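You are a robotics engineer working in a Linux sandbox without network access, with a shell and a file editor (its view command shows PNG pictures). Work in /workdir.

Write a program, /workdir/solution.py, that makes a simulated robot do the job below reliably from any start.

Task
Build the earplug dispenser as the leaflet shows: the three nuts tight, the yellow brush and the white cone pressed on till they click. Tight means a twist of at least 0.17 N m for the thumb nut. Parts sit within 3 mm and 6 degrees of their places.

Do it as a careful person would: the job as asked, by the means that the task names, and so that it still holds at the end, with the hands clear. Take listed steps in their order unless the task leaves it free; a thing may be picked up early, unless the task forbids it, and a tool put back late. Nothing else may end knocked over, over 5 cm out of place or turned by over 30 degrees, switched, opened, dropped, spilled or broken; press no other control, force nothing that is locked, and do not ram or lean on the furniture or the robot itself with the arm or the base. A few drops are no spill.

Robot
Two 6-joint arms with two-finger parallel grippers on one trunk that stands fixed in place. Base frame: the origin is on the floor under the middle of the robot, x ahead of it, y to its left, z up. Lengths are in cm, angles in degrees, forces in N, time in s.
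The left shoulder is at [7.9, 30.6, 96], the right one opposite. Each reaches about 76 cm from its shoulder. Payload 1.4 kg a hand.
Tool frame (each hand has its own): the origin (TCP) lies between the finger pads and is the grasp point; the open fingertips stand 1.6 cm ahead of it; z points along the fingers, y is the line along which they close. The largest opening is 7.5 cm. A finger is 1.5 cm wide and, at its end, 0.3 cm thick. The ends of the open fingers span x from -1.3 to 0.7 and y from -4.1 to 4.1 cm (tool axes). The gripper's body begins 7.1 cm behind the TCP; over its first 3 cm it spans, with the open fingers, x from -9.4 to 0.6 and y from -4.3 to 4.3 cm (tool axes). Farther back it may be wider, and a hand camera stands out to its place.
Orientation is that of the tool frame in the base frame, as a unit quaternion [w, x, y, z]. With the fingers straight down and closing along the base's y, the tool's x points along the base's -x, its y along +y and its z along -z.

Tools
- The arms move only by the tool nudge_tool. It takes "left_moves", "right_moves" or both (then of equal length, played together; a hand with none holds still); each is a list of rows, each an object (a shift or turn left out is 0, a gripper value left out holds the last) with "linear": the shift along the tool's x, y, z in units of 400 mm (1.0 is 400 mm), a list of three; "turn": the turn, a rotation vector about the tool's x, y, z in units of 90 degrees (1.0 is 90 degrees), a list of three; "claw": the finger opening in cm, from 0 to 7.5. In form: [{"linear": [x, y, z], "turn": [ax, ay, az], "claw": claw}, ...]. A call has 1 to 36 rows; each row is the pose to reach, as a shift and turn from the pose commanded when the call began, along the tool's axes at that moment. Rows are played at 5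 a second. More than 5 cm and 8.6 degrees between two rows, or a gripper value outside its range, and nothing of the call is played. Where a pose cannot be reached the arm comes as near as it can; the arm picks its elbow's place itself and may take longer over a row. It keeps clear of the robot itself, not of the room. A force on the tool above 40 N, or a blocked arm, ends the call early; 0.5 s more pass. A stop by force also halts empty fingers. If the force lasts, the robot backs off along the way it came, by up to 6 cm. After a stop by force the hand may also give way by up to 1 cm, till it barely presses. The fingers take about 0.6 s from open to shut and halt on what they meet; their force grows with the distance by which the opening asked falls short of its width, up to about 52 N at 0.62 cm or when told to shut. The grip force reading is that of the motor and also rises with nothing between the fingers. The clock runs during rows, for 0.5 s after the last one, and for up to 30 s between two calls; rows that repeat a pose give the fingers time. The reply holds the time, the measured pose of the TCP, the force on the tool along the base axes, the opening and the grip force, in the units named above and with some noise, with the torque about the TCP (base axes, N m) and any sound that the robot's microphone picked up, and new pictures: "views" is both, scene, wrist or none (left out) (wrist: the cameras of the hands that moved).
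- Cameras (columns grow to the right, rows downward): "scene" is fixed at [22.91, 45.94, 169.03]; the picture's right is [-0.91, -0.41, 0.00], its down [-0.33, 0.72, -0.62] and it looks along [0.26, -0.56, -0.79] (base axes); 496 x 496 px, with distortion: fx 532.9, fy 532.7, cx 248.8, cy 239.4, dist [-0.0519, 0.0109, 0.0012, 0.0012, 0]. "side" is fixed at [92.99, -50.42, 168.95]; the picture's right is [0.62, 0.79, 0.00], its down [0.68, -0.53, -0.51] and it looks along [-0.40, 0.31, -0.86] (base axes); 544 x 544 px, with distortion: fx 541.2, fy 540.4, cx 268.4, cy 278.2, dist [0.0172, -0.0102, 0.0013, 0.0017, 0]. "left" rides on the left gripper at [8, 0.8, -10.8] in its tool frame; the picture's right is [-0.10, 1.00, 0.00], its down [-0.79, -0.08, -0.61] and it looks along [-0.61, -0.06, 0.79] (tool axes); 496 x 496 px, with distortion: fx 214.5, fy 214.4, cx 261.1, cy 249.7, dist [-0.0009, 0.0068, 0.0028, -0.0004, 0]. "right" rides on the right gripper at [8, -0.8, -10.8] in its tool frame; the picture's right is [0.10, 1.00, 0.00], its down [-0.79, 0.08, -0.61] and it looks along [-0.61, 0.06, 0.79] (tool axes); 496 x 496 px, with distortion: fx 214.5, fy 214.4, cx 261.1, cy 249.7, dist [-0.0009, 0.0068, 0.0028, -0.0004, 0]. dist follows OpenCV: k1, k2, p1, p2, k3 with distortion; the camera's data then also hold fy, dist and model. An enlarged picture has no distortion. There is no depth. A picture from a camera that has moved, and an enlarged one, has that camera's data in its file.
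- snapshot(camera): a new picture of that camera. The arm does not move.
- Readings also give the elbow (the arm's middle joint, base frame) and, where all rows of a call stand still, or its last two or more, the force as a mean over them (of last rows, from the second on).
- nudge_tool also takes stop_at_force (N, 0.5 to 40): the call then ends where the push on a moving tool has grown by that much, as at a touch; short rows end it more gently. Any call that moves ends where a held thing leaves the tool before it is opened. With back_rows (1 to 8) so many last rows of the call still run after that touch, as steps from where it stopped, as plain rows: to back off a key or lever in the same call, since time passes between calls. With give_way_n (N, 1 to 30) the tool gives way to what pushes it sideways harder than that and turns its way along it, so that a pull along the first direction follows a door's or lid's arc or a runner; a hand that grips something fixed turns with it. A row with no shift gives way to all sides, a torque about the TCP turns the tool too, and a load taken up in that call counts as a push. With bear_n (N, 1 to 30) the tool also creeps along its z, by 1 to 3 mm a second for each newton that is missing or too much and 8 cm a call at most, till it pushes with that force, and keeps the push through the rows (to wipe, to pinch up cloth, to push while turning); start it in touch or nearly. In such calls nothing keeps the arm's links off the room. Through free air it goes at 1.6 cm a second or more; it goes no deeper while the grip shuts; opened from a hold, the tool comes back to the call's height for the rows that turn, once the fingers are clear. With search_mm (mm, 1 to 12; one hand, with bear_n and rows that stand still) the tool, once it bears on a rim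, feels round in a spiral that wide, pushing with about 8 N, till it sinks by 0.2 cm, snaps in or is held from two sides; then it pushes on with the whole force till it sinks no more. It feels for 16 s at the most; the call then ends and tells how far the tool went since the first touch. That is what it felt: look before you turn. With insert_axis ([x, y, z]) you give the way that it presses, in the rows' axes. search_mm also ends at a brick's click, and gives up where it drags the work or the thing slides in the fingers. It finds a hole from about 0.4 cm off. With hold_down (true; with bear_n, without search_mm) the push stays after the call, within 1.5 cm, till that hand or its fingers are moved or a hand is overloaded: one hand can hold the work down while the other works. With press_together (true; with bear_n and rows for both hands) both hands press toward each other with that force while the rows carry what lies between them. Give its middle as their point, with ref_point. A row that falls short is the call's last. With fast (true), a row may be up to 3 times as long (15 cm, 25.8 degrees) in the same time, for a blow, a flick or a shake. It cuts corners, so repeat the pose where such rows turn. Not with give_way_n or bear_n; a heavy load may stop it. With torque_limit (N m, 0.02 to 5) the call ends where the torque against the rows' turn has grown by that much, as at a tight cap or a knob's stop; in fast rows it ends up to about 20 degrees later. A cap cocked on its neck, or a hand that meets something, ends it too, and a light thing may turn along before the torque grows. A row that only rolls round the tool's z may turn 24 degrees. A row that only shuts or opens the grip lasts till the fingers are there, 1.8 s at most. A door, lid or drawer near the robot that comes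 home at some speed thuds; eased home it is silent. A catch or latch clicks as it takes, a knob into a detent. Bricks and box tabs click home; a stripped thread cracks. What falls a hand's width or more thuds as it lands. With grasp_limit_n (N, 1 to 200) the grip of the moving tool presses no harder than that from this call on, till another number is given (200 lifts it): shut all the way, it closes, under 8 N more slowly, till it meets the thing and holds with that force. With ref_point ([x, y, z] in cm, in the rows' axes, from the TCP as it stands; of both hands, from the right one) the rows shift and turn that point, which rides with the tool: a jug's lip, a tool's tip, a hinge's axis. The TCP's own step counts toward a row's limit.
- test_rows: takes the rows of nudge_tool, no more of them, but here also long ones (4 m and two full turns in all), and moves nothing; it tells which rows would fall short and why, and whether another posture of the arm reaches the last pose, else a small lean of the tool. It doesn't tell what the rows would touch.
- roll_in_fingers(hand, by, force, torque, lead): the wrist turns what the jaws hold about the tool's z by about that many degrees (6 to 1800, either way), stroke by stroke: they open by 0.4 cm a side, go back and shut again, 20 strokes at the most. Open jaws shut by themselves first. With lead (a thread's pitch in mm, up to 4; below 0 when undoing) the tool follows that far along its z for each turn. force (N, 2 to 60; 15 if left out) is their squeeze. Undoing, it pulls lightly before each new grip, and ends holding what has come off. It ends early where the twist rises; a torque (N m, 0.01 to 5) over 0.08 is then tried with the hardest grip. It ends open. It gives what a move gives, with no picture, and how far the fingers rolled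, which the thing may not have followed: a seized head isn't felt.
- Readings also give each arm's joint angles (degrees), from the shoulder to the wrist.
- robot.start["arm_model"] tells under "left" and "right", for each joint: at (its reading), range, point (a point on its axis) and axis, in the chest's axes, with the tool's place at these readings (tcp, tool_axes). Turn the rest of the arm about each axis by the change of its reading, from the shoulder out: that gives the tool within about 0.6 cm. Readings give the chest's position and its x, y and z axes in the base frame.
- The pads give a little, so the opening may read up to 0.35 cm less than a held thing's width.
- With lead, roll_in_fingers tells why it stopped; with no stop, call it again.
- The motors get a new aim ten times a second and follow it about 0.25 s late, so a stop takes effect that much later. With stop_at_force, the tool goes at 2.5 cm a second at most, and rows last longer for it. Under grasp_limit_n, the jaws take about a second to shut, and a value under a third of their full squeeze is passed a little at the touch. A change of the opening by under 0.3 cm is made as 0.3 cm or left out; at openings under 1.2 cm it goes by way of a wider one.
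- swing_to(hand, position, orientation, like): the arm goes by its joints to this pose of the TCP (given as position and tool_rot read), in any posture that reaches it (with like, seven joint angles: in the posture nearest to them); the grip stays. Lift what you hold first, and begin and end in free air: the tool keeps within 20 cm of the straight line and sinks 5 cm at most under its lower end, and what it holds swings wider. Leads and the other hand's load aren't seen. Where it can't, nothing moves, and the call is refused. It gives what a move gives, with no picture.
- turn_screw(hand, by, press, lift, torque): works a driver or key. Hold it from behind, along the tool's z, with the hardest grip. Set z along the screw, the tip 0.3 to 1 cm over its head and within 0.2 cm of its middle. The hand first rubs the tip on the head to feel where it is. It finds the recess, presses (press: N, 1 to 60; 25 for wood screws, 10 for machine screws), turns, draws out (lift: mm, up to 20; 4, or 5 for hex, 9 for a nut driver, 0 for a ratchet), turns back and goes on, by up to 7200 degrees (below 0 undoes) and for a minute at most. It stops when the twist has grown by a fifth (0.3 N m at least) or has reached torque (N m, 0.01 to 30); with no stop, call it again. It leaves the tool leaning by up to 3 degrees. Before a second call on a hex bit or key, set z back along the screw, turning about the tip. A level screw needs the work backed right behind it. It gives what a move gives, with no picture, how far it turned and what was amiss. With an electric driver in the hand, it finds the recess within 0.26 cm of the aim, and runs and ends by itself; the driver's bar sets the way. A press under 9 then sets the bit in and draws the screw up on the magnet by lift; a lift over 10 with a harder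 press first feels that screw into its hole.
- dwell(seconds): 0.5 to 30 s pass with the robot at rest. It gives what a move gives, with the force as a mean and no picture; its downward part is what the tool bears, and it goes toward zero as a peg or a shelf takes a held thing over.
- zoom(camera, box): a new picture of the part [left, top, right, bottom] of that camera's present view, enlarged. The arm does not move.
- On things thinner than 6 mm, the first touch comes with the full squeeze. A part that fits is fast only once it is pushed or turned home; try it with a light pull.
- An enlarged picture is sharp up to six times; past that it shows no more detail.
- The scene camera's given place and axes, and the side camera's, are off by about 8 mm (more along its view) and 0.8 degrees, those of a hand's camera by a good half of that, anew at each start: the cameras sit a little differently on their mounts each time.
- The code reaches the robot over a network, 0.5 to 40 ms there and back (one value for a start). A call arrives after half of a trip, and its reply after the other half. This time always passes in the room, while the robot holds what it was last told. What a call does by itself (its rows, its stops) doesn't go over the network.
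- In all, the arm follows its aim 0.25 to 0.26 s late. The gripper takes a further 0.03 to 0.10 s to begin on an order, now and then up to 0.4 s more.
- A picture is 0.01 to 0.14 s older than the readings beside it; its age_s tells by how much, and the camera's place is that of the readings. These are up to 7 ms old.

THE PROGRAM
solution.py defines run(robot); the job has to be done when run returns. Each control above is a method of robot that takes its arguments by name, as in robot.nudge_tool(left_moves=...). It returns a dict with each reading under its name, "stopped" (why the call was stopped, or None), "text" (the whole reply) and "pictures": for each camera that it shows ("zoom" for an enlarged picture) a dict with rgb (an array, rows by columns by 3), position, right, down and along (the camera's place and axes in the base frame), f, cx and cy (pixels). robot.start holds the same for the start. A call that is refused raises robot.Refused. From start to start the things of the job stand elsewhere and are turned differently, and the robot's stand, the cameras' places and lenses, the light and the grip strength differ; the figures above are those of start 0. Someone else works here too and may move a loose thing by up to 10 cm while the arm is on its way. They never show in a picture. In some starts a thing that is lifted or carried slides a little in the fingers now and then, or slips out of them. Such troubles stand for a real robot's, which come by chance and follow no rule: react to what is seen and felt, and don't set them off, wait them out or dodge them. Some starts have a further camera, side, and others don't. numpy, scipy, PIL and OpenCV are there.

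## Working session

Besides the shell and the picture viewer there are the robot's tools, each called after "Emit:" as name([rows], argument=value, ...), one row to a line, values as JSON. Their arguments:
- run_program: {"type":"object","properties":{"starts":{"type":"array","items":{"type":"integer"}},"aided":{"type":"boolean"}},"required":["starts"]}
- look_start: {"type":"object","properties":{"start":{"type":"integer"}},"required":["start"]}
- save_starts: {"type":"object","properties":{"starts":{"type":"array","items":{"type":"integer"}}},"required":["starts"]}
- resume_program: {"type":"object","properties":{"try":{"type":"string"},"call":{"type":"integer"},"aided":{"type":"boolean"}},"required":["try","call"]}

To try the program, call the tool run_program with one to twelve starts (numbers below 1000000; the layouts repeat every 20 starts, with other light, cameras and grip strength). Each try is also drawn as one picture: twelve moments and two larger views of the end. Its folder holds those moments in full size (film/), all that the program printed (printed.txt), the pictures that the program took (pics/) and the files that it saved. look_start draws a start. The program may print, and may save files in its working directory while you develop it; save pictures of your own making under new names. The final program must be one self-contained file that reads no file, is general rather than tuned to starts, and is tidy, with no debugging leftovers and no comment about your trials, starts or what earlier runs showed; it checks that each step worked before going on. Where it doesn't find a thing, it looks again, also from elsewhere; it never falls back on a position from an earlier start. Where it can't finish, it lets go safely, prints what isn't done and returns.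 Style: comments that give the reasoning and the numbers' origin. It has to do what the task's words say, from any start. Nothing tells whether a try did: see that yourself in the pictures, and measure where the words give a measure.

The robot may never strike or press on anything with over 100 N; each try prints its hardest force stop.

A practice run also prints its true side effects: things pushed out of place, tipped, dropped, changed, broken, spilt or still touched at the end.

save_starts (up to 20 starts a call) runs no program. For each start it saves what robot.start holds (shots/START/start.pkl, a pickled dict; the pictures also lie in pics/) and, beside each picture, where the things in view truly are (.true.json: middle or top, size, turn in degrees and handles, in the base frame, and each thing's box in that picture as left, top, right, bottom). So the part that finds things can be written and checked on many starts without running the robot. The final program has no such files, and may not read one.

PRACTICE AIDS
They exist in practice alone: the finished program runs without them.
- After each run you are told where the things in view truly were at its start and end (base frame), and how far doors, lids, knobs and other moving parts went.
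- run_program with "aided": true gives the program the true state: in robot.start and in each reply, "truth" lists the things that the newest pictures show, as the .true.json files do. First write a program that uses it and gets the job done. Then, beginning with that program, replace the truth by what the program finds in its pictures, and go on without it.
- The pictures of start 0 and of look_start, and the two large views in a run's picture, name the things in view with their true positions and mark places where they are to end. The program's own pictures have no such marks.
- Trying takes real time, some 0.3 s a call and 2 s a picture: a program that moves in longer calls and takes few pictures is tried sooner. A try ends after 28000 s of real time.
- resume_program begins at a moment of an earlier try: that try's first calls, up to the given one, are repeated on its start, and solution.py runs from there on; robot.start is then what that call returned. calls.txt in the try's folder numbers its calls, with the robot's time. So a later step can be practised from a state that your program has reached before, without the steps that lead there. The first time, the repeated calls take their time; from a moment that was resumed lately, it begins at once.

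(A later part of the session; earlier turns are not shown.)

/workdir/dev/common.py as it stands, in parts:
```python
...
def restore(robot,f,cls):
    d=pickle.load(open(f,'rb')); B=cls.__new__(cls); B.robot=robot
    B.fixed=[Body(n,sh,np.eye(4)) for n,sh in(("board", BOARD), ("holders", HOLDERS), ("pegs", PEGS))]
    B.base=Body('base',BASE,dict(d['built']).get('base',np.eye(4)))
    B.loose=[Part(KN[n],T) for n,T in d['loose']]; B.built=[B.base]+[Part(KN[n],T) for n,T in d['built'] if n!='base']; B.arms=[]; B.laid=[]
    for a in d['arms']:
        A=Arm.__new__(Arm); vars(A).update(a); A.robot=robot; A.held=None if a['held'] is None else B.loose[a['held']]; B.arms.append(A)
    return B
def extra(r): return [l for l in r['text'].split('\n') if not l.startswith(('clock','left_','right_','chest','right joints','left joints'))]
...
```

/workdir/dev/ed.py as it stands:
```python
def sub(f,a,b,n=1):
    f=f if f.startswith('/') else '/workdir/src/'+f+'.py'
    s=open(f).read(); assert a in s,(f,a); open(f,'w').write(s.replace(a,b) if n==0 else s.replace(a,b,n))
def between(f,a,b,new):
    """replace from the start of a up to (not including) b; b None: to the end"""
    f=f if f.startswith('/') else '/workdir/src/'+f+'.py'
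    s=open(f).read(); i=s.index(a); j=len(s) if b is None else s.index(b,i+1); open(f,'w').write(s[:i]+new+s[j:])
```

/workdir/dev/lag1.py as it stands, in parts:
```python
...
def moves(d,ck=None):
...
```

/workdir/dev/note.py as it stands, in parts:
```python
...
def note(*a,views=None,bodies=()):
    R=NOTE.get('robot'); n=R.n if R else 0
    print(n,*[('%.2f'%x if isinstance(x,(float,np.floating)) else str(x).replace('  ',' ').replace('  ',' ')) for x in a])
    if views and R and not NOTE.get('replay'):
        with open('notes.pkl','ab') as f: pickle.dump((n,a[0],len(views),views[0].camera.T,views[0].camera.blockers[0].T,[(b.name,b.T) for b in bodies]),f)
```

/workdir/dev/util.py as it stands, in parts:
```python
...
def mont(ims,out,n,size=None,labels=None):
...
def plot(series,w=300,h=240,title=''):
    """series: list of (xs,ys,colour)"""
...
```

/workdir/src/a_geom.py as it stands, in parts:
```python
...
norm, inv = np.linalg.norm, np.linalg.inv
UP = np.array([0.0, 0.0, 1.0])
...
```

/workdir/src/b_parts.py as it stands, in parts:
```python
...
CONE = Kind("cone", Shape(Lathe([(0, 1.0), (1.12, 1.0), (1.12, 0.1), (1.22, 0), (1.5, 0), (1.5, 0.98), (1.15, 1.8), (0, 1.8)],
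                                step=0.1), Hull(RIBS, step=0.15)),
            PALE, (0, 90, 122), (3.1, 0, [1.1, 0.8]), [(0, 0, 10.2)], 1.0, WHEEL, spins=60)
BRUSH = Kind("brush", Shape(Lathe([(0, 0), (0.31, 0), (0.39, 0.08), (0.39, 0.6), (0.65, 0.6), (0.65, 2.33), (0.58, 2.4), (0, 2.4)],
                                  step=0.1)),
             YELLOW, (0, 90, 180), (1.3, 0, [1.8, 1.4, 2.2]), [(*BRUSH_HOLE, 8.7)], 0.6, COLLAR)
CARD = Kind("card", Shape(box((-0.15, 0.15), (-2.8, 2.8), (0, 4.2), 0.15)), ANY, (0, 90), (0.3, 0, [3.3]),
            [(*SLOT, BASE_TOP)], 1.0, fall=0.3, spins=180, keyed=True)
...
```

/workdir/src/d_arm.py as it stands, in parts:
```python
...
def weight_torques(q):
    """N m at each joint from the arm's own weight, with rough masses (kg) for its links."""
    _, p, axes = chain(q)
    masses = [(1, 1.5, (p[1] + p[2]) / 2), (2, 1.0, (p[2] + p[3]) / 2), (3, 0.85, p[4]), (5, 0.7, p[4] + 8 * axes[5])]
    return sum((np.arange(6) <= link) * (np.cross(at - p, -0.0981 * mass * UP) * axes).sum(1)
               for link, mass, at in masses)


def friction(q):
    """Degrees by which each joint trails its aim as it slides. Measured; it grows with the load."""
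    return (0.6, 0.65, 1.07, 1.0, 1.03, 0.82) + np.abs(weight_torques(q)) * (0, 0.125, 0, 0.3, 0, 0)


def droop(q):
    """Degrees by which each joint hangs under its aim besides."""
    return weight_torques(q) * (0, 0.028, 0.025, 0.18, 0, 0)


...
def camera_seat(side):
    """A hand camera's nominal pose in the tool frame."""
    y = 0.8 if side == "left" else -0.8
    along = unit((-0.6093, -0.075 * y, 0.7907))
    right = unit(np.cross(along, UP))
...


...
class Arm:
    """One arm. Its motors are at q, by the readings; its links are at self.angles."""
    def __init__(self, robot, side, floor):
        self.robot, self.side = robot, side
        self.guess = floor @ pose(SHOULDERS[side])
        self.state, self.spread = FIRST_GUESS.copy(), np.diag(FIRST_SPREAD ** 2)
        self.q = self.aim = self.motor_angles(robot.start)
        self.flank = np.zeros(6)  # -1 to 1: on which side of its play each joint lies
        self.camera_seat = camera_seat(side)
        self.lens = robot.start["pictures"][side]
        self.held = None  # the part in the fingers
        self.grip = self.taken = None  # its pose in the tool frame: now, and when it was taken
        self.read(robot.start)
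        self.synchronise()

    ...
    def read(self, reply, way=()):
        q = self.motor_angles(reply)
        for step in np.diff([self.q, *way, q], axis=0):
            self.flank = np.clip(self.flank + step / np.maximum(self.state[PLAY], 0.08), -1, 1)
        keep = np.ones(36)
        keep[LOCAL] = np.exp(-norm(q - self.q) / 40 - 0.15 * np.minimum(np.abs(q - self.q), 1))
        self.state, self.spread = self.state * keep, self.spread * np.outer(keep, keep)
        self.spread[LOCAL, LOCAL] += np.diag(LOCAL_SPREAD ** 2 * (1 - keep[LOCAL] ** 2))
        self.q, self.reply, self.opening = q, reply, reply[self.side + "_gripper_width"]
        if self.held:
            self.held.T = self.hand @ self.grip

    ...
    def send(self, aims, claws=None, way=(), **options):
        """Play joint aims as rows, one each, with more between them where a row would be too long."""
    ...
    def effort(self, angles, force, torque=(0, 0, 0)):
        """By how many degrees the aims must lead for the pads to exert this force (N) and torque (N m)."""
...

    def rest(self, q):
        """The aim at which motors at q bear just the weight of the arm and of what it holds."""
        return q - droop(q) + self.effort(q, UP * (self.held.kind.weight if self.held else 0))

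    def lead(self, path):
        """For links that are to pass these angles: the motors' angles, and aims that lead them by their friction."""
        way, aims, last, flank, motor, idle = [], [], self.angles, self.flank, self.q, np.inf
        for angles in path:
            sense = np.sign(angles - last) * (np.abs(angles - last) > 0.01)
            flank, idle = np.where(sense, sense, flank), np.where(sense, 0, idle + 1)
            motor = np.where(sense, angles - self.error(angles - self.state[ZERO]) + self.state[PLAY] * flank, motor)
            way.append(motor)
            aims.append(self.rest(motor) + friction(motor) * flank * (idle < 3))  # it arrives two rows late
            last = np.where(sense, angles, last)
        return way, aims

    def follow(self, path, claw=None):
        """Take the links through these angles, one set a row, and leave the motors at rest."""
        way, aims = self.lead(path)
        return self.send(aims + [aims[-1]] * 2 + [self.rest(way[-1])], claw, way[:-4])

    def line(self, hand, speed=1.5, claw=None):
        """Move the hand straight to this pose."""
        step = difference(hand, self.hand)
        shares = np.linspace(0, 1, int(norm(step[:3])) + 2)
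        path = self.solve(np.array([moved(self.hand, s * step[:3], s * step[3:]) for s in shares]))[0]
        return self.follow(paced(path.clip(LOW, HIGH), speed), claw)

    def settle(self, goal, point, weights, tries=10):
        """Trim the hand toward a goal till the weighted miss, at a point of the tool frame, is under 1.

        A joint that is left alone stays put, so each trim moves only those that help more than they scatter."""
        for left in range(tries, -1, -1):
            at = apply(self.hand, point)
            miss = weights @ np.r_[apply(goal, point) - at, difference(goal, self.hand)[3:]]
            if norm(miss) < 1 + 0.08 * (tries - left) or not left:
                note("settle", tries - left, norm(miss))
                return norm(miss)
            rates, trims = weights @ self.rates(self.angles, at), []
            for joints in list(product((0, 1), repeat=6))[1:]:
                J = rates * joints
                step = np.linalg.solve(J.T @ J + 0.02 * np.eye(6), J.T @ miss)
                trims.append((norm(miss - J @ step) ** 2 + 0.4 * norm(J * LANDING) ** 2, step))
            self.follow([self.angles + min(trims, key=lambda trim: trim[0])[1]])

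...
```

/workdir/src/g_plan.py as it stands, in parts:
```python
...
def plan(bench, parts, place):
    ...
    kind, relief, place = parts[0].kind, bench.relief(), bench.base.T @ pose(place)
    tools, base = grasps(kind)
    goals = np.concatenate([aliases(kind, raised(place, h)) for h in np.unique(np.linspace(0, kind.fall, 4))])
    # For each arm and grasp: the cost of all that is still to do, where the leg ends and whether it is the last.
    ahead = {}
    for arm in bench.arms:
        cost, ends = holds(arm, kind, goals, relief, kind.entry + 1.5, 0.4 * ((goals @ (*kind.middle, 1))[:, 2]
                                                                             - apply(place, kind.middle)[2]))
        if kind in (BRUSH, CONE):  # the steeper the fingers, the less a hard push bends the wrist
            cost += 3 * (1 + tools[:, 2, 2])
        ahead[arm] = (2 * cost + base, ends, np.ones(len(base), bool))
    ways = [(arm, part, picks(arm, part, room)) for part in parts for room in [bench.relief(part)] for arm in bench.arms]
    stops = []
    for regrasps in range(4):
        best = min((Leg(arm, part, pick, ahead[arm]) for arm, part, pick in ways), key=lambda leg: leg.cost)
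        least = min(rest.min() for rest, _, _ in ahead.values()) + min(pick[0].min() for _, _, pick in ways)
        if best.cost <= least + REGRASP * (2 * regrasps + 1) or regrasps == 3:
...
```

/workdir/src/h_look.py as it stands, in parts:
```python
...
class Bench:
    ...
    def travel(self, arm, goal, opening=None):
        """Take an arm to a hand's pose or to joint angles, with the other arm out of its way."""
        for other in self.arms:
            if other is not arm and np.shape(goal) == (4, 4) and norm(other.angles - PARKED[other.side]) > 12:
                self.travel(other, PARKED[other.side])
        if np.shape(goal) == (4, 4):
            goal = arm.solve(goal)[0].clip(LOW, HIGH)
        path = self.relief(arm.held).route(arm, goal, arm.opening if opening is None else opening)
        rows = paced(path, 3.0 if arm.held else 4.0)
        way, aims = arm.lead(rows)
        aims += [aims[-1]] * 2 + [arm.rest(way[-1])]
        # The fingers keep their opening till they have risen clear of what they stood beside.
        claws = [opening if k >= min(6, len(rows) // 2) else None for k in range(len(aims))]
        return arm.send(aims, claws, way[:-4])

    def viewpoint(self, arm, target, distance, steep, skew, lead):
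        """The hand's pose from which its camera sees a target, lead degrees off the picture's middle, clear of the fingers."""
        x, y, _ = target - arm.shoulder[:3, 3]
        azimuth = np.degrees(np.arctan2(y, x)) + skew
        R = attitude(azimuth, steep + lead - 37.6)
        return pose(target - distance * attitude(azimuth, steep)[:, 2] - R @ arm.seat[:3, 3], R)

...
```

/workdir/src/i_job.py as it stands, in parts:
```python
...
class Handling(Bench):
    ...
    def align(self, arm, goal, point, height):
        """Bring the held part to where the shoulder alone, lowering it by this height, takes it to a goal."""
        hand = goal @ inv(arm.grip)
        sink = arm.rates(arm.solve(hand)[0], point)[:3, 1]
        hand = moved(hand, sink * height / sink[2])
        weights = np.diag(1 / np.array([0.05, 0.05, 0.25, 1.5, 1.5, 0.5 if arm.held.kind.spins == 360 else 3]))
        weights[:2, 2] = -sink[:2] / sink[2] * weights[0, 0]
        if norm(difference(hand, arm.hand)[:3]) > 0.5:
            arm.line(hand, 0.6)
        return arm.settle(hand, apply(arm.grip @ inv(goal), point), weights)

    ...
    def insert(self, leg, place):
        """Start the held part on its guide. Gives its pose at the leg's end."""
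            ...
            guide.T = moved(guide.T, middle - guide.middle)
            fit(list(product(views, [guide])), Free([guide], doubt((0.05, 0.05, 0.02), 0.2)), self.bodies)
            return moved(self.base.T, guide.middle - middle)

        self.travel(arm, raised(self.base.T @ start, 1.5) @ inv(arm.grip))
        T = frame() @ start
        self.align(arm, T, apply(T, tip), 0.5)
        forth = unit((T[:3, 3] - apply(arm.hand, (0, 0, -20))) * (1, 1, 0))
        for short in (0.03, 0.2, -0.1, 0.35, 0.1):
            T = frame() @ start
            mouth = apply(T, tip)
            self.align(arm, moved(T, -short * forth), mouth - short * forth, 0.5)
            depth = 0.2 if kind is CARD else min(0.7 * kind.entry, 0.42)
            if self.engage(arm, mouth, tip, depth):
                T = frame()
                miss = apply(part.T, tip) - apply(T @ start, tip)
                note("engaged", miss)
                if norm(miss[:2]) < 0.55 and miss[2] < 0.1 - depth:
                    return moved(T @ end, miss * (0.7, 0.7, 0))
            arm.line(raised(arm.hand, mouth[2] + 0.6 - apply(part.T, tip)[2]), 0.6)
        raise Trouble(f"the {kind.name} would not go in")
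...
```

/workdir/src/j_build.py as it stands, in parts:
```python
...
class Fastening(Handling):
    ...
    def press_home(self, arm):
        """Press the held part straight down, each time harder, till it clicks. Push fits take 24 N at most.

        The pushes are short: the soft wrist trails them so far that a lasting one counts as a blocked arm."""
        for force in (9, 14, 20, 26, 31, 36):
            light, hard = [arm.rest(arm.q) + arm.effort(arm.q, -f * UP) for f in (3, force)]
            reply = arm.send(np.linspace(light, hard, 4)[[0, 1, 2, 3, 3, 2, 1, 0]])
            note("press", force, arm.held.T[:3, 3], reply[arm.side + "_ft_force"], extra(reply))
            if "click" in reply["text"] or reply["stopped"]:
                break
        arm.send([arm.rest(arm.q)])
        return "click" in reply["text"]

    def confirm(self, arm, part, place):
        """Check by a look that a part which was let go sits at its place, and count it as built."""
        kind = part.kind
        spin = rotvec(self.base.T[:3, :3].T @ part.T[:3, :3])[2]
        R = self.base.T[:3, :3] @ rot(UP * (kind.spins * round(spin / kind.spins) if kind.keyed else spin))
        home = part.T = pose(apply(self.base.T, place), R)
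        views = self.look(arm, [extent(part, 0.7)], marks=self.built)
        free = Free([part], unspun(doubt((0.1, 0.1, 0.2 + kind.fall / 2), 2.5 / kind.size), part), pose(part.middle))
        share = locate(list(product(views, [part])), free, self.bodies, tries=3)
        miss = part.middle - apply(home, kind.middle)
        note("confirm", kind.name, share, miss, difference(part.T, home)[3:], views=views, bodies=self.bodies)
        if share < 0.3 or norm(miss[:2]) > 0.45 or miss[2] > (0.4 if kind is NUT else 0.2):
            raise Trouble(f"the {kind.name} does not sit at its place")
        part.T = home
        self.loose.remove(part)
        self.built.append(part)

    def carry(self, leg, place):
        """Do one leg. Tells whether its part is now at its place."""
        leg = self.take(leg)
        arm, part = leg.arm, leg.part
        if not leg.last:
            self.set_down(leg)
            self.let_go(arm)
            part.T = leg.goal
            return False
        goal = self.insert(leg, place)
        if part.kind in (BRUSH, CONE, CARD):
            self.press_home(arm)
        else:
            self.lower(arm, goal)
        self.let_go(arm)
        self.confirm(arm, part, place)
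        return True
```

```bash
cd /workdir/dev && cat > lag2.py <<'EOF'
from lag1 import *
CK='/workdir/runs/017_start8/ck_443.pkl'
def data(pats):
    D=[]
    for d in sum([sorted(glob.glob('/workdir/runs/'+p)) for p in pats],[]):
        M=moves(d,CK if os.path.basename(d)[:3] in('018','020','022','023','025') else None)
        for side in('right','left'):
            D.append([m for m in M if m['side']==side and len(m['aims'])>3 and not m['r']['stopped'] and np.allclose(m['aims'][-2],m['aims'][-3]) and m['r'][side+'_ft_force'][2]<1.5])
    return D
if __name__=='__main__':
    D=data(sys.argv[1:]); P=[]
    for X in('tau','q'):
      for j in range(6):
        S=[]
        for k,M in enumerate(D):
            M=[m for m in M if abs(m['aims'][-2]-m['aims'][-1])[j]>.3 and abs(m['q1']-m['q0'])[j]>.08]
            S.append(([m['q1'][j] if X=='q' else weight_torques(m['q1'])[j] if j not in(0,5) else m['beyond'] for m in M],[np.clip((m['aims'][-2]-m['q1'])[j],-4,4) for m in M],'rb'[k%2]))
        P.append(plot(S,title=f'J{j+1} {X}',w=300,h=330))
    mont(P,'/tmp/a.png',6)
    for g in(0,.15,.3,.5):
      for L in(30,100,1e4):
        E=[[] for j in range(6)]
        for M in D:
            x=np.zeros((6,2))
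            for m in M:
                x*=np.exp(-norm(m['q1']-m['q0'])/L); d=m['aims'][-2]-m['aims'][-1]; fr,dr=friction(m['q1']),droop(m['q1'])
                for j in range(6):
                    if abs(d[j])>.3:
                        s=np.sign(d[j]); e=np.clip((m['aims'][-2]-m['q1'])[j]+dr[j]-s*fr[j]-x[j,int(s>0)],-1,1); x[j,int(s>0)]+=g*e
                        if len(m['aims'])==4: E[j].append(e)
        print(g,L,np.array([np.sqrt(np.mean(np.square(e))) for e in E]).round(3).tolist())
        if not g: print([len(e) for e in E]); break
EOF
timeout 300 python lag2.py '017_*' '022_*' '023_*' '025_*'
```

```text
0 30 [0.142, 0.376, 1.0, 0.34, 0.321, 0.177]
[16, 255, 1, 221, 196, 407]
0.15 30 [0.127, 0.333, 0.99, 0.316, 0.22, 0.156]
0.15 100 [0.123, 0.332, 0.986, 0.312, 0.203, 0.152]
0.15 10000.0 [0.081, 0.342, 0.981, 0.309, 0.174, 0.145]
0.3 30 [0.115, 0.317, 0.913, 0.308, 0.193, 0.152]
0.3 100 [0.108, 0.318, 0.893, 0.305, 0.183, 0.15]
0.3 10000.0 [0.072, 0.325, 0.892, 0.307, 0.166, 0.147]
0.5 30 [0.101, 0.311, 0.809, 0.309, 0.18, 0.155]
0.5 100 [0.094, 0.315, 0.757, 0.309, 0.176, 0.156]
0.5 10000.0 [0.067, 0.32, 0.742, 0.315, 0.169, 0.157]
```

View /tmp/a.png

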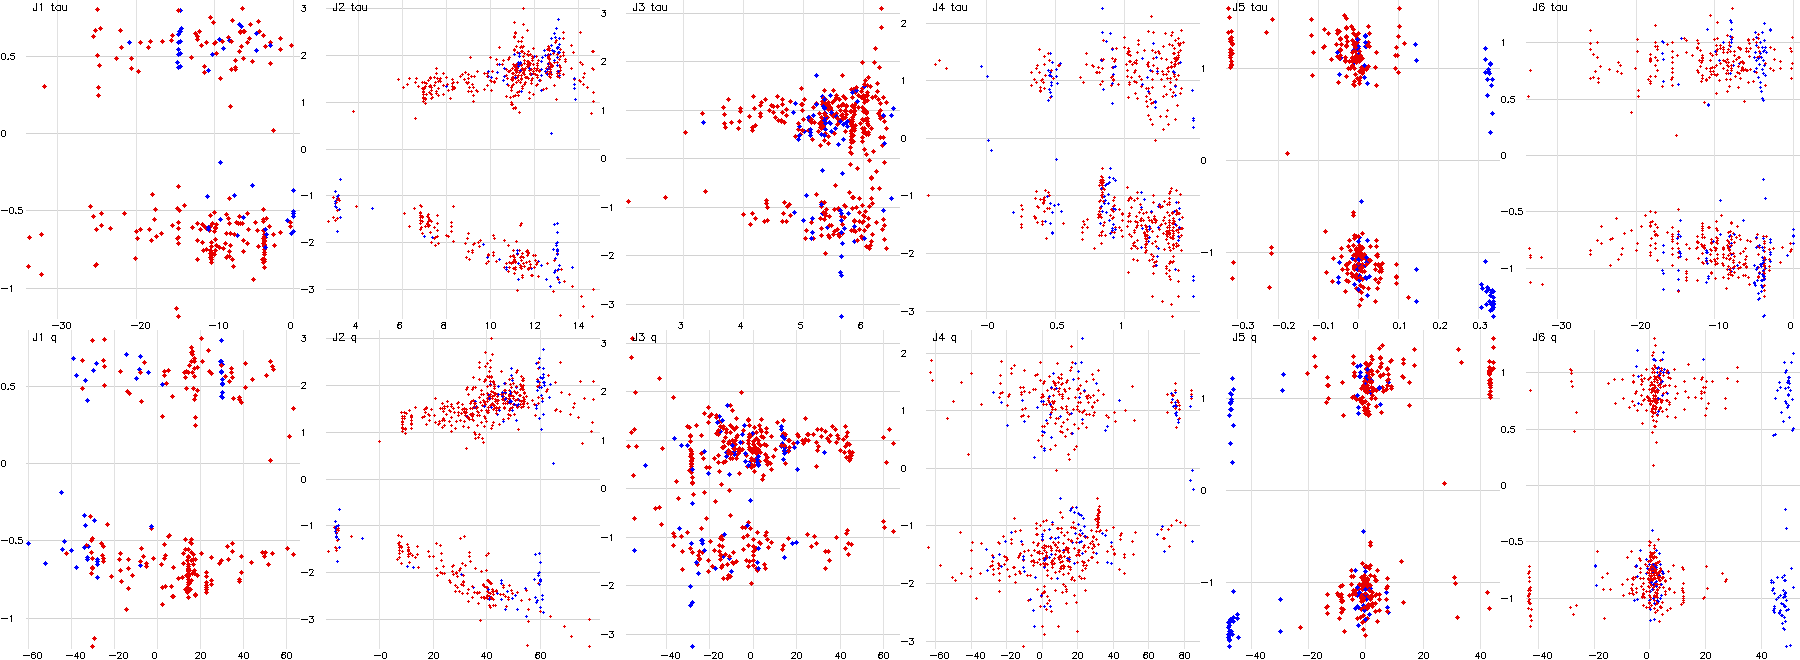

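```bash
cd /workdir && cat > /tmp/e.py <<'EOF'
import sys; sys.path.insert(0,'/workdir/dev')
from ed import *
between('j_build','        for force in (9, 14','    def confirm','''        for force in (14, 20, 26, 26, 31, 36):
            light, hard = [arm.rest(arm.q) + arm.effort(arm.q, -f * UP) for f in (3, force)]
            reply = arm.send(np.linspace(light, hard, 4)[[0, 1, 2, 3, 3, 2, 1, 0]])
            note("press", force, arm.held.T[:3, 3], reply[arm.side + "_ft_force"], extra(reply))
            clicked = "snap" in reply["text"] or "click" in reply["text"]
            if clicked:
                break
        arm.send([arm.rest(arm.q)])
        return clicked

''')
sub('j_build','(BRUSH, CONE, CARD)','(BRUSH, CONE)')
sub('i_job','depth = 0.2 if kind is CARD else min(0.7 * kind.entry, 0.42)','depth = min(0.7 * kind.entry, 0.45)')
sub('i_job','0.5 if arm.held.kind.spins == 360 else 3','0.5 if arm.held.kind.spins >= 180 else 3')
sub('i_job','(0.03, 0.2, -0.1, 0.35, 0.1)','(0, -0.12, 0.15, -0.25, 0.3)')
sub('d_arm','(0.6, 0.65, 1.07, 1.0, 1.03, 0.82) + np.abs(weight_torques(q)) * (0, 0.125, 0, 0.3, 0, 0)','(0.6, 0.65, 1.1, 1.0, 1.08, 0.84) + np.abs(weight_torques(q)) * (0, 0.125, 0, 0.3, 0.4, 0)')
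sub('d_arm','(0, 0.028, 0.025, 0.18, 0, 0)','(0, 0.028, 0.035, 0.2, 0.5, 0)')
sub('d_arm','''        self.camera_seat = camera_seat(side)
''','''        self.drag, self.bias = np.zeros((2, 6))  # what the last landings add to friction and droop
        self.camera_seat = camera_seat(side)
''')
sub('d_arm','''        keep = np.ones(36)
''','''        self.bias = self.bias * np.exp(-norm(q - self.q) / 60)
        keep = np.ones(36)
''')
sub('d_arm','return q - droop(q) + self','return q - droop(q) - self.bias + self')
sub('d_arm','''self.rest(motor) + friction(motor) * flank * (idle < 3))  # it arrives two rows late''','''self.rest(motor) + (friction(motor) + self.drag) * flank * (idle < 3))  # it is two rows late''')
between('d_arm','    def follow','    def line','''    def follow(self, path, claw=None, clear=False):
        """Take the links through these angles, one set a row, and leave the motors at rest.

        If the hand is known to end in clear air, what the joints miss their goals by is learnt from."""
        way, aims = self.lead(path)
        rest = self.rest(way[-1])
        reply = self.send(aims + [aims[-1]] * 2 + [rest], claw, way[:-4])
        if clear and not reply["stopped"]:
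            miss, sense = (self.q - way[-1]).clip(-1, 1), np.sign((aims[-1] - rest).round(1))
            self.drag = (self.drag - 0.15 * sense * miss).clip(-0.4, 0.6)
            self.bias = self.bias + np.where(sense, 0.2, 0.4 * (np.abs(miss) > 0.15)) * miss
        return reply

''')
sub('d_arm','''self.follow([self.angles + min(trims, key=lambda trim: trim[0])[1]])''','''self.follow([self.angles + min(trims, key=lambda trim: trim[0])[1]], clear=True)''')
between('h_look','''        way, aims = arm.lead(rows)''','    def viewpoint','''        # The fingers keep their opening till they have risen clear of what they stood beside.
        claws = [opening if k >= min(6, len(rows) // 2) else None for k in range(len(rows) + 3)]
        return arm.follow(rows, claws, clear=True)

''')
sub('/workdir/dev/common.py',"A=Arm.__new__(Arm); vars(A).update(a)","A=Arm.__new__(Arm); A.drag,A.bias=np.zeros((2,6)); vars(A).update(a)")
EOF
python /tmp/e.py; cd dev && timeout 500 python sv3.py
```

```text
[16, 16, 16, 16, 16, 16, 16, 16, 16, 16, 16, 16, 16, 16, 16, 16, 16, 16, 16, 16]
{'thumb nut': {'name': 'thumb nut', 'centre': [48.0, -18.2, 75.9], 'size': [2.4, 2.4, 1.6], 'yaw': -78.0, 'tilt': 0, 'foot_top_z': [75.1, 76.7]}}
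```

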